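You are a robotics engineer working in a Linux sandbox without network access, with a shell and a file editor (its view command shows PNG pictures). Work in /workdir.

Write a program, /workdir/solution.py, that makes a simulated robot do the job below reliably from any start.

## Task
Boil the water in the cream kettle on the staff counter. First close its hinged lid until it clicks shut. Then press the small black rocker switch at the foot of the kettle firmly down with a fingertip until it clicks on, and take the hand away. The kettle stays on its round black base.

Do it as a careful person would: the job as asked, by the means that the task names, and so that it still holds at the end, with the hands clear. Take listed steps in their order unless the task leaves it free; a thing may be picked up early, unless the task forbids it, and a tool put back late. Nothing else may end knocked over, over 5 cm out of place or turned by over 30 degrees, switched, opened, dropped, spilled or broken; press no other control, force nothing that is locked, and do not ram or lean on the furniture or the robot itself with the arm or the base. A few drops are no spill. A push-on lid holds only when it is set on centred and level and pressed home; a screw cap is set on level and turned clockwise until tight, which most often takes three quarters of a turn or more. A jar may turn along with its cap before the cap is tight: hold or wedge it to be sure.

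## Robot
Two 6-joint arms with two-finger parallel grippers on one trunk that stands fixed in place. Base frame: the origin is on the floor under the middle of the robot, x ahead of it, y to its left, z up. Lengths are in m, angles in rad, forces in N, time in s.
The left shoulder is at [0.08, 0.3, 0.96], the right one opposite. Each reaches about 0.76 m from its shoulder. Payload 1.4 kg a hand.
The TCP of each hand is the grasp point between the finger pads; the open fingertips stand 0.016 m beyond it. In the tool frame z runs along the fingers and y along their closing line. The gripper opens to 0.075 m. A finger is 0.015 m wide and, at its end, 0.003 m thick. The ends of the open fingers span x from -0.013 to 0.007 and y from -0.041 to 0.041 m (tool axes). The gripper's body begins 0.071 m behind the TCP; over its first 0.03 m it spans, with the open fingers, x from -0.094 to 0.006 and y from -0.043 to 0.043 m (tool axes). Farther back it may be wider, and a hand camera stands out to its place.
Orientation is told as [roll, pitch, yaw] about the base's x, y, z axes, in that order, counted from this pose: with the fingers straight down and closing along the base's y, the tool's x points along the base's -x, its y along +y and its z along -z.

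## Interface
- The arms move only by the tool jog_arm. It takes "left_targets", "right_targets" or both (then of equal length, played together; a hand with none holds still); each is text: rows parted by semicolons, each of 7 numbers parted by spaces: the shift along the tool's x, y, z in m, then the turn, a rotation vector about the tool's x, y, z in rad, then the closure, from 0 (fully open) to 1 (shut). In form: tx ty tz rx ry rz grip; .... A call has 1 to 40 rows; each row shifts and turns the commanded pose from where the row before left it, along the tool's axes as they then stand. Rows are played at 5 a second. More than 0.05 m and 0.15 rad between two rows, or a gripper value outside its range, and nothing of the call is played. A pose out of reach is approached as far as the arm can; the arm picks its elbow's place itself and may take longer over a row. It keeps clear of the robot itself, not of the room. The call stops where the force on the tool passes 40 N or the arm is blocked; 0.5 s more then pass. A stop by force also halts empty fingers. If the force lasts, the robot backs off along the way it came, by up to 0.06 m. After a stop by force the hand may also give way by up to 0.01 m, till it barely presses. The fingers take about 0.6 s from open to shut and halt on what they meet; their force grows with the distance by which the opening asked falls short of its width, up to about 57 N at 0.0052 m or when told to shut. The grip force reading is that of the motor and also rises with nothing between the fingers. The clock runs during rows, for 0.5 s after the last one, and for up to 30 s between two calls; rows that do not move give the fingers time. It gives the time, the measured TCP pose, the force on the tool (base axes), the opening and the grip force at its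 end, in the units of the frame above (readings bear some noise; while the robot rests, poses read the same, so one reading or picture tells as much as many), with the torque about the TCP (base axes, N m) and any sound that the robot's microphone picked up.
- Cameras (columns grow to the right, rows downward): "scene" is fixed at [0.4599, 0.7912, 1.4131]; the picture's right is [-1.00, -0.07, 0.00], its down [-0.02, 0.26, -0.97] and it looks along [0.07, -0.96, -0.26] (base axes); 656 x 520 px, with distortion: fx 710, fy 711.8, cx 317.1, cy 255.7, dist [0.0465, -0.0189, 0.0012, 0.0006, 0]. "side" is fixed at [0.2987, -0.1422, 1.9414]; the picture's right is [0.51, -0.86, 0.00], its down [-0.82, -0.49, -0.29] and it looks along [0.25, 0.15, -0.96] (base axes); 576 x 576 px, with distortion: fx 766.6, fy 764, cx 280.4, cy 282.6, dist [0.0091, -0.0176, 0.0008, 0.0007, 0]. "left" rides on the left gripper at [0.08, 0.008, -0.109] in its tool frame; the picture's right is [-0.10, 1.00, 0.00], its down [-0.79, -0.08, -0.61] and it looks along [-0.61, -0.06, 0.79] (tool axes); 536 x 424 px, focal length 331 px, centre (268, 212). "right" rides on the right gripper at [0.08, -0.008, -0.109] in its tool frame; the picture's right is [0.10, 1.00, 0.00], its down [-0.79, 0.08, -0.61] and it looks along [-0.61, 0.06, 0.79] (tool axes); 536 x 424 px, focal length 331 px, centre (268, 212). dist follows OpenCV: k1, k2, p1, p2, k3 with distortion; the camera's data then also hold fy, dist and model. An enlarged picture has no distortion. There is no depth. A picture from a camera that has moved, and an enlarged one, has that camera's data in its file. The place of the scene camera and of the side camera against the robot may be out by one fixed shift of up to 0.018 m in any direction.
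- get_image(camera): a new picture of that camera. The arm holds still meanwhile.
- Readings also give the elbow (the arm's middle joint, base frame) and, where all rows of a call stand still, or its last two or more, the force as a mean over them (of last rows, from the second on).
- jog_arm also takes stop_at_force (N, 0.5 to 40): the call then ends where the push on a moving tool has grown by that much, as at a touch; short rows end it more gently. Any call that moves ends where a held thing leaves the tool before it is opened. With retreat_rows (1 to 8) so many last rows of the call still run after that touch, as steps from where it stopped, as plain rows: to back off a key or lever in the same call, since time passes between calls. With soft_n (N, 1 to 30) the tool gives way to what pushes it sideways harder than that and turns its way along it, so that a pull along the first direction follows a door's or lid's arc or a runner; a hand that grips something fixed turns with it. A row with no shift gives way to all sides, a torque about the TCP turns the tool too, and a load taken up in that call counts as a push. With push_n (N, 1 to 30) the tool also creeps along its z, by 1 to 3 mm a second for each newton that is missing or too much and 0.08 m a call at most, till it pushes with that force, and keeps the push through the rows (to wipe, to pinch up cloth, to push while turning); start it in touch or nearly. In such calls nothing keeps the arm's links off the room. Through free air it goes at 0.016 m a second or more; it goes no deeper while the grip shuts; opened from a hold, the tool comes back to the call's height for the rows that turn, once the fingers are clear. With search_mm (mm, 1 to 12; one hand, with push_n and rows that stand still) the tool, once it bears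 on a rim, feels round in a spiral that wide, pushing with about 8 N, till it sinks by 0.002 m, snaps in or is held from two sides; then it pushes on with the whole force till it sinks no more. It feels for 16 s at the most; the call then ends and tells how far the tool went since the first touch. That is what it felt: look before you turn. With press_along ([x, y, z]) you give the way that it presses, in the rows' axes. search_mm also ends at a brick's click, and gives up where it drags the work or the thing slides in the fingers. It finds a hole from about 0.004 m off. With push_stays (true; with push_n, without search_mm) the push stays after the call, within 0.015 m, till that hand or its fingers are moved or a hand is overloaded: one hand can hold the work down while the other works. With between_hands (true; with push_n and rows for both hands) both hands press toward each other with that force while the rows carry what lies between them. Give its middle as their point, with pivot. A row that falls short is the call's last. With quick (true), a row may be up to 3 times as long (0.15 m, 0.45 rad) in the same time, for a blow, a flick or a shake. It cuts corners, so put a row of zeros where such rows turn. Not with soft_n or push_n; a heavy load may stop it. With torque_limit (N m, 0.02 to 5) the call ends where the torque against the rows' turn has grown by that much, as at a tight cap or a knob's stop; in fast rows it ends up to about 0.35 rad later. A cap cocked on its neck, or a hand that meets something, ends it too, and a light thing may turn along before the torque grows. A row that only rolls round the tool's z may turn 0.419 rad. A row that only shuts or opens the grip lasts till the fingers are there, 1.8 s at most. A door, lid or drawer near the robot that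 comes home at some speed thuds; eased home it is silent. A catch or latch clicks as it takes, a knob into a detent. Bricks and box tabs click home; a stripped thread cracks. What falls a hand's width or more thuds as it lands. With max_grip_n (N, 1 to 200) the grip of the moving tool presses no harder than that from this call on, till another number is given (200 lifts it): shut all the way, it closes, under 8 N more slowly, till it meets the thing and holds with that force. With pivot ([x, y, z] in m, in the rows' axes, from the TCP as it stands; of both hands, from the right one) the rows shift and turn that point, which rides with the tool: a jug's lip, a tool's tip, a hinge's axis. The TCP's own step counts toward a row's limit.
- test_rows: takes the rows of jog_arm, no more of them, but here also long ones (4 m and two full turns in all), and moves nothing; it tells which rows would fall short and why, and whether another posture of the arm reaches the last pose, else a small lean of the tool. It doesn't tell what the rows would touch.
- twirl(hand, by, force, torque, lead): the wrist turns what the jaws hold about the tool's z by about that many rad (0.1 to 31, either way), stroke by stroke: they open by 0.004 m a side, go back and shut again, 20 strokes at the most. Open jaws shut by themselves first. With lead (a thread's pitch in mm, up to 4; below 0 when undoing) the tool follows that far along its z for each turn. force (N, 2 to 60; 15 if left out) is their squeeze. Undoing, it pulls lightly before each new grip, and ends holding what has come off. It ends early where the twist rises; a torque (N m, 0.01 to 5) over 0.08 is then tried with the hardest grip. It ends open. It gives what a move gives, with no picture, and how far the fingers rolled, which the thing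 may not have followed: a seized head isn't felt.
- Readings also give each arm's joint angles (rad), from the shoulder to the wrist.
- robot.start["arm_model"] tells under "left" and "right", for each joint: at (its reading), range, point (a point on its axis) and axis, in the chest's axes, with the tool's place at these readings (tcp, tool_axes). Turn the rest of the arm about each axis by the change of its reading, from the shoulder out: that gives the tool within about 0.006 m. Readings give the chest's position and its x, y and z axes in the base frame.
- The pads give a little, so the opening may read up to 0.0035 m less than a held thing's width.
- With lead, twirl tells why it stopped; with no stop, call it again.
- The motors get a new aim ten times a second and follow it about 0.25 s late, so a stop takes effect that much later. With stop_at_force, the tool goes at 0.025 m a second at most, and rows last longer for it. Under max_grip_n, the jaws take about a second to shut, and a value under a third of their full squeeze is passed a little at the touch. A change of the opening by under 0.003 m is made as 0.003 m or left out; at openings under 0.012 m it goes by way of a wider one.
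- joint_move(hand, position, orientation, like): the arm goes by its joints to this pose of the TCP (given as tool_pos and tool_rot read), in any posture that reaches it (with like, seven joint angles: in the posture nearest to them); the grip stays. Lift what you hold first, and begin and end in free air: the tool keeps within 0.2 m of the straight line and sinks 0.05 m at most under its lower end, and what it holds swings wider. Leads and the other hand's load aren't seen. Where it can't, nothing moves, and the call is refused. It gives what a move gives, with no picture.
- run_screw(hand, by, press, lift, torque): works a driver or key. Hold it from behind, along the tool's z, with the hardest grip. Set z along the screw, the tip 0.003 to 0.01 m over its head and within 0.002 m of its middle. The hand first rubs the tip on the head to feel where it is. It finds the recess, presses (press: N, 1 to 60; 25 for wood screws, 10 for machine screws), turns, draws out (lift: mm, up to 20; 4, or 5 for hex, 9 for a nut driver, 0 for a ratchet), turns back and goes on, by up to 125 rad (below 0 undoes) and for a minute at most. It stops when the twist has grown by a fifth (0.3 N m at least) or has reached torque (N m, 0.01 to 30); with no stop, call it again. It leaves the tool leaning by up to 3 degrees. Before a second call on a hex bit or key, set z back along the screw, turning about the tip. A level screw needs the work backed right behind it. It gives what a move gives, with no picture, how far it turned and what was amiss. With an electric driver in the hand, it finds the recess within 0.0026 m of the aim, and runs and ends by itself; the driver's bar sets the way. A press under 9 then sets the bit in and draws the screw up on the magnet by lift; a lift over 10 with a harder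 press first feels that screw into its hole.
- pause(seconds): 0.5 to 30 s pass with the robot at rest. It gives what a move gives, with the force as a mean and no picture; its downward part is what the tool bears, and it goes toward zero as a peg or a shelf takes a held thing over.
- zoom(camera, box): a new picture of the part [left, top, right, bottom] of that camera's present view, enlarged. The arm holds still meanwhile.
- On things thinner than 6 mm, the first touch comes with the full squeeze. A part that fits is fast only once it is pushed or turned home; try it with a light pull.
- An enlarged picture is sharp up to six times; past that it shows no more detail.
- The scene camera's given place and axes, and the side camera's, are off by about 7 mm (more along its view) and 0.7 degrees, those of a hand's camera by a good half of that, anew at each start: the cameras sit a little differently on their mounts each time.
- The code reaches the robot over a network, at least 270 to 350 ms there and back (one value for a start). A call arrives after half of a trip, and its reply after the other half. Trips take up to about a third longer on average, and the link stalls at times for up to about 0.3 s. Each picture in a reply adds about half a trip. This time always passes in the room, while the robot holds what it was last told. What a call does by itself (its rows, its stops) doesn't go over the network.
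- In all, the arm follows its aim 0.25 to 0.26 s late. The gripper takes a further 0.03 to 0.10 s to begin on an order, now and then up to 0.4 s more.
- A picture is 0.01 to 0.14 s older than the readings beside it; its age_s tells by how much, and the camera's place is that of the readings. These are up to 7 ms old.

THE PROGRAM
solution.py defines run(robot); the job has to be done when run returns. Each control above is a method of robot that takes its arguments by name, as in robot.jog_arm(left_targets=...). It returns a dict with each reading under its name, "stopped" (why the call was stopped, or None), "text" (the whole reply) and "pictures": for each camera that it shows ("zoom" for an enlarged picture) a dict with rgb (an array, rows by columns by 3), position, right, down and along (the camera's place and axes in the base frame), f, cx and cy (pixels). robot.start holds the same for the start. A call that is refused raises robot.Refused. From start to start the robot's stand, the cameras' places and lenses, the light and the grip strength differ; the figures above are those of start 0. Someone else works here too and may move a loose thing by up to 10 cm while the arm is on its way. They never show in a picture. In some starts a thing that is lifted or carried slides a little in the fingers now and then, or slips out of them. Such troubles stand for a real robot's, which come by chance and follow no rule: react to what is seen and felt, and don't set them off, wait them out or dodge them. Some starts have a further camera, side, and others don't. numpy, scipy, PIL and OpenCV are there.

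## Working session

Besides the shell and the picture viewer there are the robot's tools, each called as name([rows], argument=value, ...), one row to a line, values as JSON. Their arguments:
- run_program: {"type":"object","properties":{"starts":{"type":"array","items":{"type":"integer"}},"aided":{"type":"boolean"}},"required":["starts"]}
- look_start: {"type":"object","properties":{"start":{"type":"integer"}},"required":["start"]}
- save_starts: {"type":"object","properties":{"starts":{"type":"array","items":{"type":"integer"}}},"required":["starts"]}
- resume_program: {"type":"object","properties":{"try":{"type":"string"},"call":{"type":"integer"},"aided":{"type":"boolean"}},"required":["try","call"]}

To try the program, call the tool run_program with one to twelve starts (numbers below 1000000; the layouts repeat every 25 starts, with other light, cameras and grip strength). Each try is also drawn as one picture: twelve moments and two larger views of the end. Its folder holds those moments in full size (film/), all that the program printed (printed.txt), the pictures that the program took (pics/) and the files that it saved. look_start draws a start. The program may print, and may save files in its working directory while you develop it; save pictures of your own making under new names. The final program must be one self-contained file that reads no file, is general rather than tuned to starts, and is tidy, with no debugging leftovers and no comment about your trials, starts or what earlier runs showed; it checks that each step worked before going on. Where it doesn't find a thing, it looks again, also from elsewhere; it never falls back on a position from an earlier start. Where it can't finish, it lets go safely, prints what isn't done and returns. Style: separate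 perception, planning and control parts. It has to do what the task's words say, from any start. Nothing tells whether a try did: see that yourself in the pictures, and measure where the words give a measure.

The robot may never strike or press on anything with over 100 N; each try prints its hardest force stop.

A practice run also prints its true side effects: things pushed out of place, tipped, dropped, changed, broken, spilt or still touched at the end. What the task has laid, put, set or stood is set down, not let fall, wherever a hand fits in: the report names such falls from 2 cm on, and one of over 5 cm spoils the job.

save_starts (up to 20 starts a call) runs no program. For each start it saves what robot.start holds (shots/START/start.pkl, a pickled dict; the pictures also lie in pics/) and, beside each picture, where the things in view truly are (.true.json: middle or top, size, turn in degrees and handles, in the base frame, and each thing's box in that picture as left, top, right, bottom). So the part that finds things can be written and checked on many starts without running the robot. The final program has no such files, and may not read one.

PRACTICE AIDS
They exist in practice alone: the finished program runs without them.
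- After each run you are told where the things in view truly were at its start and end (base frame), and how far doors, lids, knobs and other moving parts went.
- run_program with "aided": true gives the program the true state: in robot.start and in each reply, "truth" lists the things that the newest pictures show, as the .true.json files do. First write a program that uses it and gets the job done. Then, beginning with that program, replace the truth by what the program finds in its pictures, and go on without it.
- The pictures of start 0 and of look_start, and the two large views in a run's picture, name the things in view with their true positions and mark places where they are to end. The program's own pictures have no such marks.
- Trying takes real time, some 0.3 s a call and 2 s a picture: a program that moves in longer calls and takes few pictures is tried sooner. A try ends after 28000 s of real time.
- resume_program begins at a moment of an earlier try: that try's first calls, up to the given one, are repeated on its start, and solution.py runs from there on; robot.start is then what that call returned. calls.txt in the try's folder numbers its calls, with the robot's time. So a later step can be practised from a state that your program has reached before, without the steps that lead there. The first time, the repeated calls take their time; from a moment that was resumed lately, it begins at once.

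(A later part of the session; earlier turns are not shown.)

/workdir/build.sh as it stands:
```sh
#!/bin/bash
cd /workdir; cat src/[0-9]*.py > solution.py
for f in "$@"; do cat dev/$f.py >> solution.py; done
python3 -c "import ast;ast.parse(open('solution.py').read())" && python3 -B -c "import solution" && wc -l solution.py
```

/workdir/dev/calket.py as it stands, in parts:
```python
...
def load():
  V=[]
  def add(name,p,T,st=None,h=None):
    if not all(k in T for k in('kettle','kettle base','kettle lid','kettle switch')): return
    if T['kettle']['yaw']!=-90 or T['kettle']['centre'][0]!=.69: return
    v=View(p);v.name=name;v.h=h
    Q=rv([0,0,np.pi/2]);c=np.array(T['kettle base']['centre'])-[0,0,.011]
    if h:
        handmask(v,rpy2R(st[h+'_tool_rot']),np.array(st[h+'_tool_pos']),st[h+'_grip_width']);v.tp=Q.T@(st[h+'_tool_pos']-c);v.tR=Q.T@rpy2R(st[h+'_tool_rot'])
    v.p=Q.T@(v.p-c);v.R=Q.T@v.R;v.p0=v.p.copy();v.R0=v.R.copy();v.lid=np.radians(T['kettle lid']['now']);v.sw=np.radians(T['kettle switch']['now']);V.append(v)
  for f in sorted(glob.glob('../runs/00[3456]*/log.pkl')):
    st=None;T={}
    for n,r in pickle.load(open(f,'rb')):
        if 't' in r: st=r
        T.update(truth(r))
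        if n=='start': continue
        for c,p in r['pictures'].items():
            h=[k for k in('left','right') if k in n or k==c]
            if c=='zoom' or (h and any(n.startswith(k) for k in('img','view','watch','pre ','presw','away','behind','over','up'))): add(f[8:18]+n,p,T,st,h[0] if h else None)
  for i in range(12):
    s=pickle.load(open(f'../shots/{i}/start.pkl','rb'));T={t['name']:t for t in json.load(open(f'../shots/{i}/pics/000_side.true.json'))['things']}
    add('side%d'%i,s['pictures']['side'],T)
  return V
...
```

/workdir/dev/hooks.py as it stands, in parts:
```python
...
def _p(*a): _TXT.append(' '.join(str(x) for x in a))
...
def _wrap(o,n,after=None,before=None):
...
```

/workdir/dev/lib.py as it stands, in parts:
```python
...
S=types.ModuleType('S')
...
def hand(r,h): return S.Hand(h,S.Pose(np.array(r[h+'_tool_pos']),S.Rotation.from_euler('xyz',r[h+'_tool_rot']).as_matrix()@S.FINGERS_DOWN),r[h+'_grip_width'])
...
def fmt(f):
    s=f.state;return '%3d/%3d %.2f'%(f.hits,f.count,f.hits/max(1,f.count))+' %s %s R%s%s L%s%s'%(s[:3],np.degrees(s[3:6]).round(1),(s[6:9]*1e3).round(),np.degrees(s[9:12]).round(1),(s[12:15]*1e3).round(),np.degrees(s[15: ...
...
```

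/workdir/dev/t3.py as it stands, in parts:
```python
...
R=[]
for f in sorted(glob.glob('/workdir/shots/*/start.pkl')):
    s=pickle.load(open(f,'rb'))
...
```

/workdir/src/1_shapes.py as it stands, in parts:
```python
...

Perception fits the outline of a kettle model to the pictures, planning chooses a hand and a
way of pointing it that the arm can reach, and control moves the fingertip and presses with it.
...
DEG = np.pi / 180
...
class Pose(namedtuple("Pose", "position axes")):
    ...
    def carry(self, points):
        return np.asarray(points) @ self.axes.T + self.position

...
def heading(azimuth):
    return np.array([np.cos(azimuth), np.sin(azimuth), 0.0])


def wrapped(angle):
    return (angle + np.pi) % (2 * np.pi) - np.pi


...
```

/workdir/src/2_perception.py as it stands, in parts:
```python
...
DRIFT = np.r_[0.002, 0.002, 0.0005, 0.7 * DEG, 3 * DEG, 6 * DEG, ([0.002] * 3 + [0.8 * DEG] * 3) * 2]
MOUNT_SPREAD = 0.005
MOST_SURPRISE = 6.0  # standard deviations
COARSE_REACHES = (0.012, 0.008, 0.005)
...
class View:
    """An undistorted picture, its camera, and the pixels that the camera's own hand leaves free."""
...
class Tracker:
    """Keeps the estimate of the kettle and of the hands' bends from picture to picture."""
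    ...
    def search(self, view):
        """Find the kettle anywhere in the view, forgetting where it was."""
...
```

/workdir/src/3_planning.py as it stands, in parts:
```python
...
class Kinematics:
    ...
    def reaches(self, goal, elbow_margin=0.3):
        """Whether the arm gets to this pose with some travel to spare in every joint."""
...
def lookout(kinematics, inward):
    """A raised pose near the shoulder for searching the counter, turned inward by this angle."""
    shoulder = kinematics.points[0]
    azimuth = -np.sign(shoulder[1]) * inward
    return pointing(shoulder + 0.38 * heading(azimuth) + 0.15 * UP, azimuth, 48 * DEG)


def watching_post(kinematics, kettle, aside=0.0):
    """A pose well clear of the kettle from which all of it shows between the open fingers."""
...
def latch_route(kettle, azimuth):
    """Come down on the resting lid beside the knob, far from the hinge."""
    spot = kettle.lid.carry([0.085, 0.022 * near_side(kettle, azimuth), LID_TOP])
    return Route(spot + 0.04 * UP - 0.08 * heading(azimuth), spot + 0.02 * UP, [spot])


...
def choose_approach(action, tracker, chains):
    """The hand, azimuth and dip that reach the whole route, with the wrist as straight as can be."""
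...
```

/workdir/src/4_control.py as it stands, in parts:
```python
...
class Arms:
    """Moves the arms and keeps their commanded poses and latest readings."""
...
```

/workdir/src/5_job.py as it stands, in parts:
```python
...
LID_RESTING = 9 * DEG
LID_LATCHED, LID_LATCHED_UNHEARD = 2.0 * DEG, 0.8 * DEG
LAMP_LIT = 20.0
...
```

run_program(starts=[3,4,5,6,7,8,9,10])

```text
start 3: the program ran to its end; ended at 91 s after 69 calls; force stops 0; side effects: none; picture: runs/009_start3/film.png
truly, at the start (base frame, m): kettle lid middle [0.691, -0.103, 1.132], turned to 81.8 degrees (shut 0.0, open 82.0); kettle switch middle [0.593, -0.105, 0.898], turned to -0.0 degrees (shut 0.0, open 14.0); mug middle [0.72, -0.4, 0.907], turned -155.0 degrees; microwave timer dial middle [0.74, 0.326, 0.957], turned to 0.0 degrees (shut 0.0, open 300.0); kettle middle [0.69, -0.081, 0.974], turned -90.0 degrees; kettle base middle [0.69, -0.05, 0.871], turned -90.0 degrees; microwave power dial middle [0.74, 0.326, 1.054], turned to 180.0 degrees (shut 0.0, open 180.0); mug middle [0.72, -0.55, 0.907], turned -129.0 degrees; spoon drawer middle [0.718, 0.5, 0.718], slid to 0.0 (shut 0.0, open 0.36)
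truly, at the end (base frame, m): kettle lid middle [0.691, -0.053, 1.075], turned to -0.0 degrees (shut 0.0, open 82.0); kettle switch middle [0.594, -0.105, 0.889], turned to 14.0 degrees (shut 0.0, open 14.0); kettle middle [0.69, -0.081, 0.974], turned -90.0 degrees; kettle base middle [0.69, -0.05, 0.871], turned -90.0 degrees; microwave power dial middle [0.74, 0.326, 1.054], turned to 180.0 degrees (shut 0.0, open 180.0); microwave timer dial middle [0.74, 0.326, 0.957], turned to 0.0 degrees (shut 0.0, open 300.0); mug middle [0.72, -0.4, 0.907], turned -155.0 degrees
truly, parts that move: kettle lid turns from 0 (shut) to 82 (open) degrees: 81.8 at the start, -0 to 81.8 on the way, -0 at the end; kettle switch turns from 0 (shut) to 14 (open) degrees: -0 at the start, -0 to 14 on the way, 14 at the end; microwave timer dial turns from 0 (shut) to 300 (open) degrees: 0 at the start, 0 to 0 on the way, 0 at the end; microwave power dial turns from 0 (shut) to 180 (open) degrees: 180 at the start, 180 to 180 on the way, 180 at the end; spoon drawer slides from 0 (shut) to 360 (open) mm: 0 at the start, 0 to 0 on the way, 0 at the end
Done: the lid is latched, the kettle is switched on and the hands are clear.
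| swing r15 | latch r15 [ 23.3  20.5 226.4] 12.0N c1 [ 26.2  21.8 223.1] | switch r48 sw[108.8   0.5  41.7] 3.0N c1 sw[109.3   0.3  32.9] t 90.0

start 4: the program ran to its end; ended at 101 s after 72 calls; force stops 0; side effects: none; picture: runs/009_start4/film.png
truly, at the start (base frame, m): kettle lid middle [0.691, -0.003, 1.132], turned to 81.8 degrees (shut 0.0, open 82.0); kettle switch middle [0.593, -0.005, 0.898], turned to -0.0 degrees (shut 0.0, open 14.0); mug middle [0.72, -0.3, 0.907], turned -155.0 degrees; mug middle [0.72, -0.45, 0.907], turned -129.0 degrees; microwave timer dial middle [0.74, 0.427, 0.957], turned to 0.0 degrees (shut 0.0, open 300.0); kettle base middle [0.69, 0.05, 0.871], turned -90.0 degrees; microwave power dial middle [0.74, 0.427, 1.054], turned to 180.0 degrees (shut 0.0, open 180.0); kettle middle [0.69, 0.019, 0.974], turned -90.0 degrees
truly, at the end (base frame, m): kettle lid middle [0.691, 0.047, 1.075], turned to -0.0 degrees (shut 0.0, open 82.0); kettle switch middle [0.595, -0.005, 0.889], turned to 14.0 degrees (shut 0.0, open 14.0); kettle middle [0.69, 0.019, 0.974], turned -90.0 degrees; kettle base middle [0.69, 0.05, 0.871], turned -90.0 degrees; mug middle [0.72, -0.3, 0.907], turned -155.0 degrees; microwave power dial middle [0.74, 0.427, 1.054], turned to 180.0 degrees (shut 0.0, open 180.0); microwave timer dial middle [0.74, 0.427, 0.957], turned to 0.0 degrees (shut 0.0, open 300.0)
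truly, parts that move: kettle lid turns from 0 (shut) to 82 (open) degrees: 81.8 at the start, -0 to 81.8 on the way, -0 at the end; kettle switch turns from 0 (shut) to 14 (open) degrees: -0 at the start, -0 to 14 on the way, 14 at the end; microwave timer dial turns from 0 (shut) to 300 (open) degrees: 0 at the start, 0 to 0 on the way, 0 at the end; microwave power dial turns from 0 (shut) to 180 (open) degrees: 180 at the start, 180 to 180 on the way, 180 at the end
Done: the lid is latched, the kettle is switched on and the hands are clear.
| swing r10 | latch l20 [ 21.4  17.6 225.9] 10.0N c1 [ 25.1  19.2 222.8] | switch r48 sw[110.9   0.1  43. ] 6.0N c1 sw[110.7   0.1  32.3] t 99.2

start 5: the program ran to its end; ended at 101 s after 72 calls; force stops 0; side effects: none; picture: runs/009_start5/film.png
truly, at the start (base frame, m): kettle lid middle [0.691, -0.053, 1.132], turned to 81.8 degrees (shut 0.0, open 82.0); kettle switch middle [0.593, -0.055, 0.898], turned to -0.0 degrees (shut 0.0, open 14.0); mug middle [0.72, -0.35, 0.907], turned -155.0 degrees; microwave timer dial middle [0.74, 0.377, 0.957], turned to 0.0 degrees (shut 0.0, open 300.0); mug middle [0.72, -0.5, 0.907], turned -129.0 degrees; microwave power dial middle [0.74, 0.377, 1.054], turned to 180.0 degrees (shut 0.0, open 180.0); kettle middle [0.69, -0.031, 0.974], turned -90.0 degrees; kettle base middle [0.69, 0.0, 0.871], turned -90.0 degrees; spoon drawer middle [0.718, 0.55, 0.718], slid to 0.0 (shut 0.0, open 0.36)
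truly, at the end (base frame, m): kettle lid middle [0.691, -0.003, 1.075], turned to -0.0 degrees (shut 0.0, open 82.0); kettle switch middle [0.595, -0.055, 0.889], turned to 14.0 degrees (shut 0.0, open 14.0); kettle middle [0.69, -0.031, 0.974], turned -90.0 degrees; kettle base middle [0.69, 0.0, 0.871], turned -90.0 degrees; microwave power dial middle [0.74, 0.377, 1.054], turned to 180.0 degrees (shut 0.0, open 180.0); mug middle [0.72, -0.35, 0.907], turned -155.0 degrees; microwave timer dial middle [0.74, 0.377, 0.957], turned to 0.0 degrees (shut 0.0, open 300.0)
truly, parts that move: kettle lid turns from 0 (shut) to 82 (open) degrees: 81.8 at the start, -0 to 81.8 on the way, -0 at the end; kettle switch turns from 0 (shut) to 14 (open) degrees: -0 at the start, -0 to 14 on the way, 14 at the end; microwave timer dial turns from 0 (shut) to 300 (open) degrees: 0 at the start, 0 to 0 on the way, 0 at the end; microwave power dial turns from 0 (shut) to 180 (open) degrees: 180 at the start, 180 to 180 on the way, 180 at the end; spoon drawer slides from 0 (shut) to 360 (open) mm: 0 at the start, 0 to 0 on the way, 0 at the end
Done: the lid is latched, the kettle is switched on and the hands are clear.
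| swing r15 | latch l15 [ 21.8  19.8 226.5] 10.0N c1 [ 24.2  20.  222.4] | switch r48 sw[109.5  -0.1  40.9] 9.0N c1 sw[112.5  -0.1  31.2] t 99.8

start 6: the program ran to its end; ended at 97 s after 72 calls; force stops 0; side effects: none; picture: runs/009_start6/film.png
truly, at the start (base frame, m): kettle lid middle [0.691, -0.103, 1.132], turned to 81.8 degrees (shut 0.0, open 82.0); kettle switch middle [0.593, -0.105, 0.898], turned to -0.0 degrees (shut 0.0, open 14.0); microwave timer dial middle [0.74, 0.326, 0.957], turned to 0.0 degrees (shut 0.0, open 300.0); kettle middle [0.69, -0.081, 0.974], turned -90.0 degrees; kettle base middle [0.69, -0.05, 0.871], turned -90.0 degrees; microwave power dial middle [0.74, 0.326, 1.054], turned to 180.0 degrees (shut 0.0, open 180.0); spoon drawer middle [0.718, 0.5, 0.718], slid to 0.0 (shut 0.0, open 0.36)
truly, at the end (base frame, m): kettle lid middle [0.691, -0.053, 1.075], turned to -0.0 degrees (shut 0.0, open 82.0); kettle switch middle [0.595, -0.105, 0.889], turned to 14.0 degrees (shut 0.0, open 14.0); kettle middle [0.69, -0.081, 0.974], turned -90.0 degrees; kettle base middle [0.69, -0.05, 0.871], turned -90.0 degrees; microwave power dial middle [0.74, 0.326, 1.054], turned to 180.0 degrees (shut 0.0, open 180.0); microwave timer dial middle [0.74, 0.326, 0.957], turned to 0.0 degrees (shut 0.0, open 300.0); mug middle [0.72, -0.4, 0.907], turned -155.0 degrees
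truly, parts that move: kettle lid turns from 0 (shut) to 82 (open) degrees: 81.8 at the start, -0 to 81.8 on the way, -0 at the end; kettle switch turns from 0 (shut) to 14 (open) degrees: -0 at the start, -0 to 14 on the way, 14 at the end; microwave timer dial turns from 0 (shut) to 300 (open) degrees: 0 at the start, 0 to 0 on the way, 0 at the end; microwave power dial turns from 0 (shut) to 180 (open) degrees: 180 at the start, 180 to 180 on the way, 180 at the end; spoon drawer slides from 0 (shut) to 360 (open) mm: 0 at the start, 0 to 0 on the way, 0 at the end
Done: the lid is latched, the kettle is switched on and the hands are clear.
| swing r15 | latch r20 [ 23.1  20.1 227. ] 14.0N c1 [ 22.7  22.  223.4] | switch r48 sw[108.5   1.3  41.1] 7.5N c1 sw[109.3   1.   31.9] t 95.5

start 7: the program ran to its end; ended at 96 s after 71 calls; force stops 0; side effects: none; picture: runs/009_start7/film.png
truly, at the start (base frame, m): kettle lid middle [0.691, -0.003, 1.132], turned to 81.8 degrees (shut 0.0, open 82.0); kettle switch middle [0.593, -0.005, 0.898], turned to -0.0 degrees (shut 0.0, open 14.0); mug middle [0.72, -0.3, 0.907], turned -155.0 degrees; mug middle [0.72, -0.45, 0.907], turned -129.0 degrees; microwave timer dial middle [0.74, 0.427, 0.957], turned to 0.0 degrees (shut 0.0, open 300.0); kettle base middle [0.69, 0.05, 0.871], turned -90.0 degrees; microwave power dial middle [0.74, 0.427, 1.054], turned to 180.0 degrees (shut 0.0, open 180.0); kettle middle [0.69, 0.019, 0.974], turned -90.0 degrees
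truly, at the end (base frame, m): kettle lid middle [0.691, 0.047, 1.075], turned to -0.0 degrees (shut 0.0, open 82.0); kettle switch middle [0.595, -0.005, 0.889], turned to 14.0 degrees (shut 0.0, open 14.0); kettle middle [0.69, 0.019, 0.974], turned -90.0 degrees; kettle base middle [0.69, 0.05, 0.871], turned -90.0 degrees; mug middle [0.72, -0.3, 0.907], turned -155.0 degrees; microwave power dial middle [0.74, 0.427, 1.054], turned to 180.0 degrees (shut 0.0, open 180.0); microwave timer dial middle [0.74, 0.427, 0.957], turned to 0.0 degrees (shut 0.0, open 300.0)
truly, parts that move: kettle lid turns from 0 (shut) to 82 (open) degrees: 81.8 at the start, -0 to 81.8 on the way, -0 at the end; kettle switch turns from 0 (shut) to 14 (open) degrees: -0 at the start, -0 to 14 on the way, 14 at the end; microwave timer dial turns from 0 (shut) to 300 (open) degrees: 0 at the start, 0 to 0 on the way, 0 at the end; microwave power dial turns from 0 (shut) to 180 (open) degrees: 180 at the start, 180 to 180 on the way, 180 at the end
Done: the lid is latched, the kettle is switched on and the hands are clear.
| swing r10 | latch l20 [ 21.4  20.  227.2] 14.0N c1 [ 21.7  21.9 226.2] | switch r48 sw[110.5  -0.1  42.4] 7.5N c1 sw[111.8   0.6  33.4] t 94.5

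start 8: the program ran to its end; ended at 99 s after 71 calls; force stops 0; side effects: none; picture: runs/009_start8/film.png
truly, at the start (base frame, m): kettle lid middle [0.691, -0.053, 1.132], turned to 81.8 degrees (shut 0.0, open 82.0); kettle switch middle [0.593, -0.055, 0.898], turned to -0.0 degrees (shut 0.0, open 14.0); mug middle [0.72, -0.35, 0.907], turned -155.0 degrees; microwave timer dial middle [0.74, 0.377, 0.957], turned to 0.0 degrees (shut 0.0, open 300.0); mug middle [0.72, -0.5, 0.907], turned -129.0 degrees; microwave power dial middle [0.74, 0.377, 1.054], turned to 180.0 degrees (shut 0.0, open 180.0); kettle middle [0.69, -0.031, 0.974], turned -90.0 degrees; kettle base middle [0.69, 0.0, 0.871], turned -90.0 degrees; spoon drawer middle [0.718, 0.55, 0.718], slid to 0.0 (shut 0.0, open 0.36)
truly, at the end (base frame, m): kettle lid middle [0.691, -0.003, 1.075], turned to -0.0 degrees (shut 0.0, open 82.0); kettle switch middle [0.595, -0.055, 0.889], turned to 14.0 degrees (shut 0.0, open 14.0); kettle middle [0.69, -0.031, 0.974], turned -90.0 degrees; kettle base middle [0.69, 0.0, 0.871], turned -90.0 degrees; microwave power dial middle [0.74, 0.377, 1.054], turned to 180.0 degrees (shut 0.0, open 180.0); microwave timer dial middle [0.74, 0.377, 0.957], turned to 0.0 degrees (shut 0.0, open 300.0); mug middle [0.72, -0.35, 0.907], turned -155.0 degrees
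truly, parts that move: kettle lid turns from 0 (shut) to 82 (open) degrees: 81.8 at the start, -0 to 81.8 on the way, -0 at the end; kettle switch turns from 0 (shut) to 14 (open) degrees: -0 at the start, -0 to 14 on the way, 14 at the end; microwave timer dial turns from 0 (shut) to 300 (open) degrees: 0 at the start, 0 to 0 on the way, 0 at the end; microwave power dial turns from 0 (shut) to 180 (open) degrees: 180 at the start, 180 to 180 on the way, 180 at the end; spoon drawer slides from 0 (shut) to 360 (open) mm: 0 at the start, 0 to 0 on the way, 0 at the end
Done: the lid is latched, the kettle is switched on and the hands are clear.
| swing r15 | latch r15 [ 23.8  19.8 226.2] 10.0N c1 [ 22.1  21.6 225. ] | switch r48 sw[110.    0.1  40.7] 7.5N c1 sw[109.7  -0.2  31.2] t 97.4

start 9: the program ran to its end; ended at 96 s after 68 calls; force stops 0; side effects: none; picture: runs/009_start9/film.png
truly, at the start (base frame, m): kettle lid middle [0.691, -0.003, 1.132], turned to 81.8 degrees (shut 0.0, open 82.0); kettle switch middle [0.593, -0.005, 0.898], turned to -0.0 degrees (shut 0.0, open 14.0); mug middle [0.72, -0.3, 0.907], turned -155.0 degrees; mug middle [0.72, -0.45, 0.907], turned -129.0 degrees; microwave timer dial middle [0.74, 0.427, 0.957], turned to 0.0 degrees (shut 0.0, open 300.0); kettle base middle [0.69, 0.05, 0.871], turned -90.0 degrees; microwave power dial middle [0.74, 0.427, 1.054], turned to 180.0 degrees (shut 0.0, open 180.0); kettle middle [0.69, 0.019, 0.974], turned -90.0 degrees
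truly, at the end (base frame, m): kettle lid middle [0.691, 0.047, 1.075], turned to -0.0 degrees (shut 0.0, open 82.0); kettle switch middle [0.595, -0.005, 0.889], turned to 14.0 degrees (shut 0.0, open 14.0); kettle middle [0.69, 0.019, 0.974], turned -90.0 degrees; kettle base middle [0.69, 0.05, 0.871], turned -90.0 degrees; mug middle [0.72, -0.3, 0.907], turned -155.0 degrees; microwave power dial middle [0.74, 0.427, 1.054], turned to 180.0 degrees (shut 0.0, open 180.0); microwave timer dial middle [0.74, 0.427, 0.957], turned to 0.0 degrees (shut 0.0, open 300.0)
truly, parts that move: kettle lid turns from 0 (shut) to 82 (open) degrees: 81.8 at the start, -0 to 81.8 on the way, -0 at the end; kettle switch turns from 0 (shut) to 14 (open) degrees: -0 at the start, -0 to 14 on the way, 14 at the end; microwave timer dial turns from 0 (shut) to 300 (open) degrees: 0 at the start, 0 to 0 on the way, 0 at the end; microwave power dial turns from 0 (shut) to 180 (open) degrees: 180 at the start, 180 to 180 on the way, 180 at the end
Done: the lid is latched, the kettle is switched on and the hands are clear.
| swing r10 | latch l20 [ 21.4  18.9 226.7] 6.0N c1 [ 21.1  21.2 222.9] | switch r48 sw[108.5  -0.2  41.6] 6.0N c1 sw[109.1   0.2  32.7] t 94.4

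start 10: the program ran to its end; ended at 93 s after 71 calls; force stops 0; side effects: none; picture: runs/009_start10/film.png
truly, at the start (base frame, m): kettle lid middle [0.691, -0.053, 1.132], turned to 81.8 degrees (shut 0.0, open 82.0); kettle switch middle [0.593, -0.055, 0.898], turned to -0.0 degrees (shut 0.0, open 14.0); mug middle [0.72, -0.35, 0.907], turned -155.0 degrees; microwave timer dial middle [0.74, 0.377, 0.957], turned to 0.0 degrees (shut 0.0, open 300.0); mug middle [0.72, -0.5, 0.907], turned -129.0 degrees; microwave power dial middle [0.74, 0.377, 1.054], turned to 180.0 degrees (shut 0.0, open 180.0); kettle middle [0.69, -0.031, 0.974], turned -90.0 degrees; kettle base middle [0.69, 0.0, 0.871], turned -90.0 degrees; spoon drawer middle [0.718, 0.55, 0.718], slid to 0.0 (shut 0.0, open 0.36)
truly, at the end (base frame, m): kettle lid middle [0.691, -0.003, 1.075], turned to -0.0 degrees (shut 0.0, open 82.0); kettle switch middle [0.595, -0.055, 0.889], turned to 14.0 degrees (shut 0.0, open 14.0); kettle middle [0.69, -0.031, 0.974], turned -90.0 degrees; kettle base middle [0.69, 0.0, 0.871], turned -90.0 degrees; microwave power dial middle [0.74, 0.377, 1.054], turned to 180.0 degrees (shut 0.0, open 180.0); mug middle [0.72, -0.35, 0.907], turned -155.0 degrees; microwave timer dial middle [0.74, 0.377, 0.957], turned to 0.0 degrees (shut 0.0, open 300.0)
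truly, parts that move: kettle lid turns from 0 (shut) to 82 (open) degrees: 81.8 at the start, -0 to 81.8 on the way, -0 at the end; kettle switch turns from 0 (shut) to 14 (open) degrees: -0 at the start, -0 to 14 on the way, 14 at the end; microwave timer dial turns from 0 (shut) to 300 (open) degrees: 0 at the start, 0 to 0 on the way, 0 at the end; microwave power dial turns from 0 (shut) to 180 (open) degrees: 180 at the start, 180 to 180 on the way, 180 at the end; spoon drawer slides from 0 (shut) to 360 (open) mm: 0 at the start, 0 to 0 on the way, 0 at the end
Done: the lid is latched, the kettle is switched on and the hands are clear.
| swing r10 | latch l15 [ 21.6  20.3 225.1] 8.0N c1 [ 21.8  21.  220.7] | switch r48 sw[109.1  -0.6  41.3] 6.0N c1 sw[110.2  -0.5  31. ] t 91.6
```

```bash
cd /workdir/dev && cat > stats.py <<'E'
import re,sys,glob,collections,numpy as np
D=collections.defaultdict(list)
for pat in sys.argv[1:]:
  for f in sorted(glob.glob(f'/workdir/runs/{pat}*/trace.txt')):
    stage='0';k=0
    for l in open(f):
        if '_route' in l: stage=l.split('_')[0];k=0
        m=re.match(r'\s+(refine|follow|search) (\w+) f(\d+) (\w+) (\d+)/(\d+) s(\S+) \[.*?\] \[(.*?)\].*glow (\S+)',l)
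        if m:
            k+=1;a=[float(x) for x in m[8].split()]
            D[(stage,k,m[1],m[2] if m[1]=='follow' else '')].append([int(m[5])/max(1,int(m[6])),int(m[5]),float(m[7]),a[1],a[2],float(m[9])])
for k,v in D.items():
    v=np.array(v);print('%-36s n=%2d share>=%.2f hits>=%3d surp<=%.1f lid %5.1f..%5.1f sw %5.1f..%5.1f glow %3d..%3d'%(k,len(v),v[:,0].min(),v[:,1].min(),v[:,2].max(),v[:,3].min(),v[:,3].max(),v[:,4].min(),v[:,4].max(),v[:,5].min(),v[:,5].max()))
E
python3 stats.py 009
cat > t4.py <<'E'
from lib import *
s=pickle.load(open('/workdir/shots/0/start.pkl','rb'))
A=S.Arms(types.SimpleNamespace(start=s));T=S.Tracker()
print([[A.chains[h].reaches(S.lookout(A.chains[h],a)) for a in S.LOOKOUT_TURNS] for h in S.HANDS])
for yaw in(90,65,115):
  print('yaw',yaw)
  for x in(.59,.64,.69,.74,.77,.79):
    row=[]
    for y in(-.15,-.08,0,.05,.1,.15):
        o='';t=time.time()
        for a,l in zip(S.ACTIONS,(82,3,0)):
            T.state[:5]=[x,y,.86,yaw*S.DEG,l*S.DEG];r=S.choose_approach(a,T,A.chains)
            o+='%-5s'%('--' if r is None else r.hand[0]+'%d'%round(r.dip/S.DEG))
        o+=''.join('%d'%round(100*np.linalg.norm((S.watching_post(A.chains[h],T.kettle).carry(S.FINGERTIP)-T.state[:3])[:2]))+' ' for h in S.HANDS)
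        row.append(o)
    print(x,'| '.join(row),'%.1fs'%(time.time()-t))
E
python3 t4.py
```

```text
('0', 1, 'search', '')               n= 8 share>=0.92 hits>=203 surp<=1.0 lid  80.5.. 83.0 sw  -0.9..  0.5 glow   2..  6
('0', 2, 'follow', 'right')          n= 8 share>=0.92 hits>=230 surp<=0.8 lid  80.8.. 82.3 sw  -1.4..  1.3 glow   2..  6
('0', 3, 'follow', 'right')          n= 8 share>=0.91 hits>=301 surp<=0.5 lid  80.9.. 81.9 sw  -1.3..  2.7 glow   2..  6
('0', 4, 'follow', 'left')           n= 8 share>=0.93 hits>=240 surp<=2.0 lid  79.6.. 81.8 sw  -0.5..  0.6 glow   1..  6
('0', 5, 'follow', 'left')           n= 8 share>=0.97 hits>=342 surp<=0.5 lid  80.9.. 81.9 sw  -0.3..  0.7 glow   2..  6
('swing', 1, 'refine', '')           n= 8 share>=0.74 hits>= 67 surp<=1.0 lid  81.6.. 82.4 sw  -0.3..  0.7 glow   0..  0
('swing', 2, 'refine', '')           n= 8 share>=0.77 hits>=100 surp<=1.6 lid  80.8.. 81.3 sw  -0.3..  0.7 glow   0..  0
('swing', 3, 'follow', 'right')      n= 8 share>=0.90 hits>=225 surp<=1.4 lid   2.1..  2.8 sw   0.1..  1.4 glow   3..  6
('swing', 4, 'follow', 'right')      n= 8 share>=0.89 hits>=364 surp<=0.4 lid   1.9..  2.8 sw   1.2..  3.4 glow   3..  7
('swing', 5, 'follow', 'left')       n= 8 share>=0.93 hits>=260 surp<=0.4 lid   2.9..  3.2 sw  -0.3..  0.9 glow   1..  6
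('swing', 6, 'follow', 'left')       n= 8 share>=0.89 hits>=390 surp<=0.3 lid   2.9..  3.3 sw  -0.3..  0.9 glow   2..  6
('latch', 1, 'refine', '')           n= 8 share>=0.67 hits>= 60 surp<=1.6 lid   2.2..  3.4 sw  -0.3..  0.9 glow   0..  0
('latch', 2, 'refine', '')           n= 8 share>=0.65 hits>= 96 surp<=0.9 lid   2.0..  4.7 sw  -0.3..  0.9 glow   0..  0
('latch', 3, 'refine', '')           n= 8 share>=0.91 hits>=227 surp<=0.6 lid   2.2..  3.2 sw   0.1..  1.1 glow   2..  4
('latch', 4, 'follow', 'right')      n= 8 share>=0.82 hits>=241 surp<=0.6 lid  -1.4..  0.2 sw   0.7..  1.8 glow   2..  6
('latch', 5, 'follow', 'right')      n= 8 share>=0.82 hits>=372 surp<=0.3 lid  -0.6..  0.2 sw   1.5..  3.7 glow   3..  6
('latch', 6, 'follow', 'left')       n= 8 share>=0.89 hits>=265 surp<=0.7 lid   0.3..  1.6 sw  -0.3..  0.9 glow   1..  6
('latch', 7, 'follow', 'left')       n= 8 share>=0.90 hits>=403 surp<=0.3 lid   0.3..  0.5 sw  -0.2..  0.9 glow   1..  5
('switch', 1, 'refine', '')          n= 8 share>=0.91 hits>=281 surp<=0.5 lid   0.3..  0.5 sw  -0.0..  1.1 glow   2..  5
('switch', 2, 'refine', '')          n= 8 share>=0.89 hits>=302 surp<=1.1 lid   0.3..  0.5 sw  -2.3..  1.3 glow   2..  8
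('switch', 3, 'refine', '')          n= 8 share>=0.81 hits>=239 surp<=0.5 lid   0.3..  0.6 sw  -0.8..  0.7 glow   1..  3
('switch', 4, 'follow', 'right')     n= 8 share>=0.80 hits>=232 surp<=0.7 lid  -1.1.. -0.2 sw  -0.8..  0.8 glow  24.. 42
('switch', 5, 'follow', 'right')     n= 8 share>=0.78 hits>=353 surp<=0.2 lid  -0.5..  0.1 sw  -0.7..  1.0 glow  41.. 54
('switch', 6, 'follow', 'left')      n= 8 share>=0.82 hits>=245 surp<=1.3 lid   0.0..  1.5 sw  -0.7.. 14.1 glow  17.. 29
('switch', 7, 'follow', 'left')      n= 8 share>=0.88 hits>=405 surp<=1.4 lid   0.2..  0.4 sw  14.2.. 15.2 glow  36.. 52
[[True, True, True, True], [True, True, True, True]]
yaw 90
0.59 r15  r20  r48  28 28 | r15  r20  r48  28 28 | r15  r20  r48  28 28 | r15  r20  r48  28 28 | r15  r20  r48  28 28 | r15  l20  r48  28 28  0.0s
0.64 r15  r20  r48  28 28 | r15  r20  r48  28 28 | r15  r20  r48  28 28 | r15  l20  r48  28 28 | r15  l20  r48  28 28 | l15  l20  r48  28 28  0.0s
0.69 r15  r20  r48  28 28 | r15  r20  r48  28 28 | r15  r15  r48  28 28 | r10  l20  r48  28 28 | l10  l20  l48  28 28 | l15  l20  l48  28 28  0.0s
0.74 r15  r15  r48  28 33 | r10  r10  r48  28 28 | r5   l5   r44  28 28 | r0   l10  r40  28 28 | l0   l15  l44  28 28 | l5   l15  l48  33 28  0.1s
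0.77 r5   r10  r48  28 33 | r5   r5   r44  28 33 | r-5  l0   r40  28 28 | r-15 l5   r36  28 28 | l-10 l10  l36  33 28 | l-5  l10  l44  33 28  0.2s
0.79 r0   r5   r44  28 40 | r0   r-5  r40  28 33 | r-10 l-5  r36  28 28 | --   l0   --   33 28 | l-15 l5   l36  33 28 | l-10 l5   l36  40 28  0.1s
yaw 65
0.59 r15  r20  r48  28 28 | r15  r20  r48  28 28 | r15  r20  r48  28 28 | r15  r20  r48  28 28 | r15  l20  r48  28 28 | l15  l20  r48  28 28  0.0s
0.64 r15  r20  r48  28 28 | r15  r20  r48  28 28 | r15  r20  r48  28 28 | r15  l20  r48  28 28 | l15  l20  r48  28 28 | l15  l20  l48  28 28  0.0s
0.69 r15  r20  r48  28 28 | r15  r15  r48  28 28 | r15  l15  r48  28 28 | l15  l20  r48  28 28 | l15  l20  l48  28 28 | l15  l20  l48  28 28  0.0s
0.74 r15  r10  r48  28 33 | r10  r5   r48  28 28 | r5   l5   r44  28 28 | l5   l10  l48  28 28 | l10  l15  l48  28 28 | l15  l15  l48  33 28  0.0s
0.77 r10  r5   r48  28 33 | r5   r0   r44  28 33 | r-5  l-5  r40  28 28 | l-5  l0   l40  28 28 | l5   l5   l44  33 28 | l5   l10  l48  33 28  0.1s
0.79 r5   r0   r44  28 40 | r0   r-5  r40  28 33 | r-20 --   r36  28 28 | l-10 l-5  l36  33 28 | l0   l0   l40  33 28 | l5   l5   l44  40 28  0.1s
yaw 115
0.59 r15  r20  r48  28 28 | r15  r20  r48  28 28 | r15  r20  r48  28 28 | r15  r20  r48  28 28 | r15  r20  r48  28 28 | r15  l20  r48  28 28  0.0s
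0.64 r15  r20  r48  28 28 | r15  r20  r48  28 28 | r15  r20  r48  28 28 | r15  r20  r48  28 28 | r10  l20  r48  28 28 | l10  l20  r48  28 28  0.0s
0.69 r15  r20  r48  28 28 | r15  r20  r48  28 28 | r10  l20  r48  28 28 | r5   l20  r48  28 28 | r0   l20  r44  28 28 | l0   l20  l40  28 28  0.1s
0.74 r5   r15  r48  28 33 | r0   r15  r44  28 28 | r-5  l10  r40  28 28 | r-10 l10  r36  28 28 | r-20 l15  r36  28 28 | l-20 l20  --   33 28  0.2s
0.77 r-5  r10  r40  28 33 | r-5  r5   r40  28 33 | r-15 l0   r36  28 28 | r-20 l5   --   28 28 | --   l10  --   33 28 | --   l10  --   33 28  0.3s
0.79 r-10 r5   r36  28 40 | r-15 r0   r36  28 33 | --   l-5  --   28 28 | --   l0   --   33 28 | --   l5   --   33 28 | --   l5   --   40 28  0.2s
```

```bash
cd /workdir/dev && cat > t5.py <<'E'
from lib import *
import collections
C=collections.Counter()
for f in sorted(glob.glob('/workdir/shots/*/start.pkl')):
    s=pickle.load(open(f,'rb'));T0={t['name']:t for t in json.load(open(f.replace('start.pkl','pics/000_side.true.json')))['things']}
    c0=np.array(T0['kettle base']['centre'])-[0,0,.011]
    for c in('scene','side','right','left'):
        T=S.Tracker();v=S.View(s['pictures'][c]) if c not in S.HANDS else S.View(s['pictures'][c],hand(s,c),np.zeros(3))
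        ok=T.search(v);good=np.linalg.norm(T.last.state[:3]-c0)<.05 and abs(S.wrapped(T.last.state[3]-np.pi/2))<.15
        C[c,bool(ok),bool(good)]+=1
        if ok!=good: print(f.split('/')[3],c,ok,fmt(T.last)[:70],c0)
print(C)
E
python3 t5.py
```

```text
Counter({('side', True, True): 40, ('right', False, False): 40, ('left', False, False): 40, ('scene', True, True): 20, ('scene', False, False): 20})
```

```bash
cd /workdir && sed -i 's/MOST_SURPRISE = 6.0/MOST_SURPRISE = 4.0/; s/MOUNT_SPREAD = 0.005/MOUNT_SPREAD = 0.007/' src/2_perception.py && sed -i 's/= 2.0 \* DEG, 0.8 \* DEG/= 1.7 * DEG, 1.0 * DEG/' src/5_job.py && sed -i 's/carry(\[0.085, 0.022/carry([0.088, 0.022/' src/3_planning.py && cat > dev/inj_a.py <<'E'
_done=set();_rng=[None]
def _inj(s,a):
    if _rng[0] is None: _rng[0]=np.random.default_rng(int(s.robot.start['pictures']['scene']['f']*10))
    if a.purpose in _done: return
    _done.add(a.purpose);r=_rng[0];d=r.uniform(.015,.1)*heading(r.uniform(0,6.28));y=r.normal()*.1
    s.tracker.state=s.tracker.state.copy();s.tracker.state[:3]+=d;s.tracker.state[3]+=y;_SUM.append('\nINJ %s %.0f'%(d,y/DEG));_p('INJ',d)
_wrap(Job,'perform',None,_inj)
E
./build.sh hooks inj_a
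```

```text
960 solution.py
```

run_program(starts=[11,12,13,14], aided=true)

```text
start 11: the program ran to its end; ended at 136 s after 101 calls; force stops 0; side effects: none; picture: runs/010_start11/film.png
truly, at the start (base frame, m): kettle lid middle [0.691, -0.003, 1.132], turned to 81.8 degrees (shut 0.0, open 82.0); kettle switch middle [0.593, -0.005, 0.898], turned to -0.0 degrees (shut 0.0, open 14.0); mug middle [0.72, -0.3, 0.907], turned -155.0 degrees; mug middle [0.72, -0.45, 0.907], turned -129.0 degrees; microwave timer dial middle [0.74, 0.427, 0.957], turned to 0.0 degrees (shut 0.0, open 300.0); kettle base middle [0.69, 0.05, 0.871], turned -90.0 degrees; microwave power dial middle [0.74, 0.427, 1.054], turned to 180.0 degrees (shut 0.0, open 180.0); kettle middle [0.69, 0.019, 0.974], turned -90.0 degrees
truly, at the end (base frame, m): kettle lid middle [0.691, 0.047, 1.075], turned to -0.0 degrees (shut 0.0, open 82.0); kettle switch middle [0.595, -0.005, 0.889], turned to 14.0 degrees (shut 0.0, open 14.0); kettle middle [0.69, 0.019, 0.974], turned -90.0 degrees; kettle base middle [0.69, 0.05, 0.871], turned -90.0 degrees; mug middle [0.72, -0.3, 0.907], turned -155.0 degrees; microwave power dial middle [0.74, 0.427, 1.054], turned to 180.0 degrees (shut 0.0, open 180.0); microwave timer dial middle [0.74, 0.427, 0.957], turned to 0.0 degrees (shut 0.0, open 300.0)
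truly, parts that move: kettle lid turns from 0 (shut) to 82 (open) degrees: 81.8 at the start, -0 to 81.8 on the way, -0 at the end; kettle switch turns from 0 (shut) to 14 (open) degrees: -0 at the start, -0 to 14 on the way, 14 at the end; microwave timer dial turns from 0 (shut) to 300 (open) degrees: 0 at the start, 0 to 0 on the way, 0 at the end; microwave power dial turns from 0 (shut) to 180 (open) degrees: 180 at the start, 180 to 180 on the way, 180 at the end
While trying to swing the lid down, the kettle didn't show where it had been; looking again.
While trying to press the lid shut, the kettle didn't show where it had been; looking again.
While trying to switch the kettle on, the kettle didn't show where it had been; looking again.
Done: the lid is latched, the kettle is switched on and the hands are clear.

INJ [-0.036  0.014  0.   ] 1 | swing r15 FAIL-refine FAIL-follow | swing r10 
INJ [-0.008 -0.059  0.   ] -3 | latch r15 FAIL-refine FAIL-follow | latch l20 [ 24.7  20.6 228.1] 10.0N c1 [ 27.2  21.4 231. ] 
INJ [-0.03  -0.019  0.   ] 12 | switch r48 FAIL-refine FAIL-follow | switch r48 sw[109.8   0.5  42.7] 4.5N c1 sw[110.6   0.4  32.1] t 134.7

start 12: the program ran to its end; ended at 144 s after 104 calls; force stops 0; side effects: none; picture: runs/010_start12/film.png
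truly, at the start (base frame, m): kettle lid middle [0.691, -0.053, 1.132], turned to 81.8 degrees (shut 0.0, open 82.0); kettle switch middle [0.593, -0.055, 0.898], turned to -0.0 degrees (shut 0.0, open 14.0); mug middle [0.72, -0.35, 0.907], turned -155.0 degrees; microwave timer dial middle [0.74, 0.377, 0.957], turned to 0.0 degrees (shut 0.0, open 300.0); mug middle [0.72, -0.5, 0.907], turned -129.0 degrees; microwave power dial middle [0.74, 0.377, 1.054], turned to 180.0 degrees (shut 0.0, open 180.0); kettle middle [0.69, -0.031, 0.974], turned -90.0 degrees; kettle base middle [0.69, 0.0, 0.871], turned -90.0 degrees; spoon drawer middle [0.718, 0.55, 0.718], slid to 0.0 (shut 0.0, open 0.36)
truly, at the end (base frame, m): kettle lid middle [0.691, -0.003, 1.075], turned to -0.0 degrees (shut 0.0, open 82.0); kettle switch middle [0.595, -0.055, 0.889], turned to 14.0 degrees (shut 0.0, open 14.0); kettle middle [0.69, -0.031, 0.974], turned -90.0 degrees; kettle base middle [0.69, 0.0, 0.871], turned -90.0 degrees; microwave power dial middle [0.74, 0.377, 1.054], turned to 180.0 degrees (shut 0.0, open 180.0); mug middle [0.72, -0.35, 0.907], turned -155.0 degrees; microwave timer dial middle [0.74, 0.377, 0.957], turned to 0.0 degrees (shut 0.0, open 300.0)
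truly, parts that move: kettle lid turns from 0 (shut) to 82 (open) degrees: 81.8 at the start, -0 to 81.8 on the way, -0 at the end; kettle switch turns from 0 (shut) to 14 (open) degrees: -0 at the start, -0 to 14 on the way, 14 at the end; microwave timer dial turns from 0 (shut) to 300 (open) degrees: 0 at the start, 0 to 0 on the way, 0 at the end; microwave power dial turns from 0 (shut) to 180 (open) degrees: 180 at the start, 180 to 180 on the way, 180 at the end; spoon drawer slides from 0 (shut) to 360 (open) mm: 0 at the start, 0 to 0 on the way, 0 at the end
While trying to swing the lid down, the kettle didn't show where it had been; looking again.
While trying to press the lid shut, the kettle didn't show where it had been; looking again.
While trying to switch the kettle on, the kettle didn't show where it had been; looking again.
Done: the lid is latched, the kettle is switched on and the hands are clear.

INJ [-0.036  0.014  0.   ] 1 | swing r15 FAIL-refine FAIL-follow | swing r15 
INJ [-0.008 -0.059  0.   ] -3 | latch r20 FAIL-refine FAIL-follow | latch r15 [ 27.8  20.1 226.6] 12.0N c1 [ 25.6  19.4 221.7] 
INJ [-0.03  -0.019  0.   ] 12 | switch r48 FAIL-refine FAIL-follow | switch r48 sw[110.7   0.1  42.3] 9.0N c1 sw[111.5  -0.7  33. ] t 142.4

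start 13: the program ran to its end; ended at 145 s after 102 calls; force stops 0; side effects: none; picture: runs/010_start13/film.png
truly, at the start (base frame, m): kettle lid middle [0.691, -0.003, 1.132], turned to 81.8 degrees (shut 0.0, open 82.0); kettle switch middle [0.593, -0.005, 0.898], turned to -0.0 degrees (shut 0.0, open 14.0); mug middle [0.72, -0.3, 0.907], turned -155.0 degrees; mug middle [0.72, -0.45, 0.907], turned -129.0 degrees; microwave timer dial middle [0.74, 0.427, 0.957], turned to 0.0 degrees (shut 0.0, open 300.0); kettle base middle [0.69, 0.05, 0.871], turned -90.0 degrees; microwave power dial middle [0.74, 0.427, 1.054], turned to 180.0 degrees (shut 0.0, open 180.0); kettle middle [0.69, 0.019, 0.974], turned -90.0 degrees
truly, at the end (base frame, m): kettle lid middle [0.691, 0.047, 1.075], turned to -0.0 degrees (shut 0.0, open 82.0); kettle switch middle [0.595, -0.005, 0.889], turned to 14.0 degrees (shut 0.0, open 14.0); kettle middle [0.69, 0.019, 0.974], turned -90.0 degrees; kettle base middle [0.69, 0.05, 0.871], turned -90.0 degrees; mug middle [0.72, -0.3, 0.907], turned -155.0 degrees; microwave power dial middle [0.74, 0.427, 1.054], turned to 180.0 degrees (shut 0.0, open 180.0); microwave timer dial middle [0.74, 0.427, 0.957], turned to 0.0 degrees (shut 0.0, open 300.0)
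truly, parts that move: kettle lid turns from 0 (shut) to 82 (open) degrees: 81.8 at the start, -0 to 81.8 on the way, -0 at the end; kettle switch turns from 0 (shut) to 14 (open) degrees: -0 at the start, -0 to 14 on the way, 14 at the end; microwave timer dial turns from 0 (shut) to 300 (open) degrees: 0 at the start, 0 to 0 on the way, 0 at the end; microwave power dial turns from 0 (shut) to 180 (open) degrees: 180 at the start, 180 to 180 on the way, 180 at the end
While trying to swing the lid down, the kettle didn't show where it had been; looking again.
While trying to press the lid shut, the kettle didn't show where it had been; looking again.
While trying to switch the kettle on, the kettle didn't show where it had been; looking again.
Done: the lid is latched, the kettle is switched on and the hands are clear.

INJ [-0.036  0.014  0.   ] 1 | swing r15 FAIL-refine FAIL-follow | swing r5 
INJ [-0.008 -0.059  0.   ] -3 | latch r15 FAIL-refine FAIL-follow | latch l20 [ 25.3  20.2 226.3] 8.0N c1 [ 29.1  19.8 221.2] 
INJ [-0.03  -0.019  0.   ] 12 | switch r48 FAIL-refine FAIL-follow | switch r48 sw[111.7  -0.5  41.8] 7.5N c1 sw[112.2  -0.9  31.8] t 143.4

start 14: the program ran to its end; ended at 145 s after 103 calls; force stops 0; side effects: none; picture: runs/010_start14/film.png
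truly, at the start (base frame, m): kettle lid middle [0.691, -0.053, 1.132], turned to 81.8 degrees (shut 0.0, open 82.0); kettle switch middle [0.593, -0.055, 0.898], turned to -0.0 degrees (shut 0.0, open 14.0); mug middle [0.72, -0.35, 0.907], turned -155.0 degrees; microwave timer dial middle [0.74, 0.377, 0.957], turned to 0.0 degrees (shut 0.0, open 300.0); mug middle [0.72, -0.5, 0.907], turned -129.0 degrees; microwave power dial middle [0.74, 0.377, 1.054], turned to 180.0 degrees (shut 0.0, open 180.0); kettle middle [0.69, -0.031, 0.974], turned -90.0 degrees; kettle base middle [0.69, 0.0, 0.871], turned -90.0 degrees; spoon drawer middle [0.718, 0.55, 0.718], slid to 0.0 (shut 0.0, open 0.36)
truly, at the end (base frame, m): kettle lid middle [0.691, -0.003, 1.075], turned to -0.0 degrees (shut 0.0, open 82.0); kettle switch middle [0.595, -0.055, 0.889], turned to 14.0 degrees (shut 0.0, open 14.0); kettle middle [0.69, -0.031, 0.974], turned -90.0 degrees; kettle base middle [0.69, 0.0, 0.871], turned -90.0 degrees; microwave power dial middle [0.74, 0.377, 1.054], turned to 180.0 degrees (shut 0.0, open 180.0); mug middle [0.72, -0.35, 0.907], turned -155.0 degrees; microwave timer dial middle [0.74, 0.377, 0.957], turned to 0.0 degrees (shut 0.0, open 300.0)
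truly, parts that move: kettle lid turns from 0 (shut) to 82 (open) degrees: 81.8 at the start, -0 to 81.8 on the way, -0 at the end; kettle switch turns from 0 (shut) to 14 (open) degrees: -0 at the start, -0 to 14 on the way, 14 at the end; microwave timer dial turns from 0 (shut) to 300 (open) degrees: 0 at the start, 0 to 0 on the way, 0 at the end; microwave power dial turns from 0 (shut) to 180 (open) degrees: 180 at the start, 180 to 180 on the way, 180 at the end; spoon drawer slides from 0 (shut) to 360 (open) mm: 0 at the start, 0 to 0 on the way, 0 at the end
While trying to swing the lid down, the kettle didn't show where it had been; looking again.
While trying to press the lid shut, the kettle didn't show where it had been; looking again.
While trying to switch the kettle on, the kettle didn't show where it had been; looking again.
Done: the lid is latched, the kettle is switched on and the hands are clear.

INJ [-0.036  0.014  0.   ] 1 | swing r15 FAIL-refine FAIL-follow | swing r15 
INJ [-0.008 -0.059  0.   ] -3 | latch r20 FAIL-refine FAIL-follow | latch r15 [ 27.8  19.7 226.3] 12.0N c1 [ 27.   20.6 227.3] 
INJ [-0.03  -0.019  0.   ] 12 | switch r48 FAIL-refine FAIL-follow | switch r48 sw[110.5   0.2  41.8] 7.5N c1 sw[110.7  -0.1  33. ] t 143.5
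```

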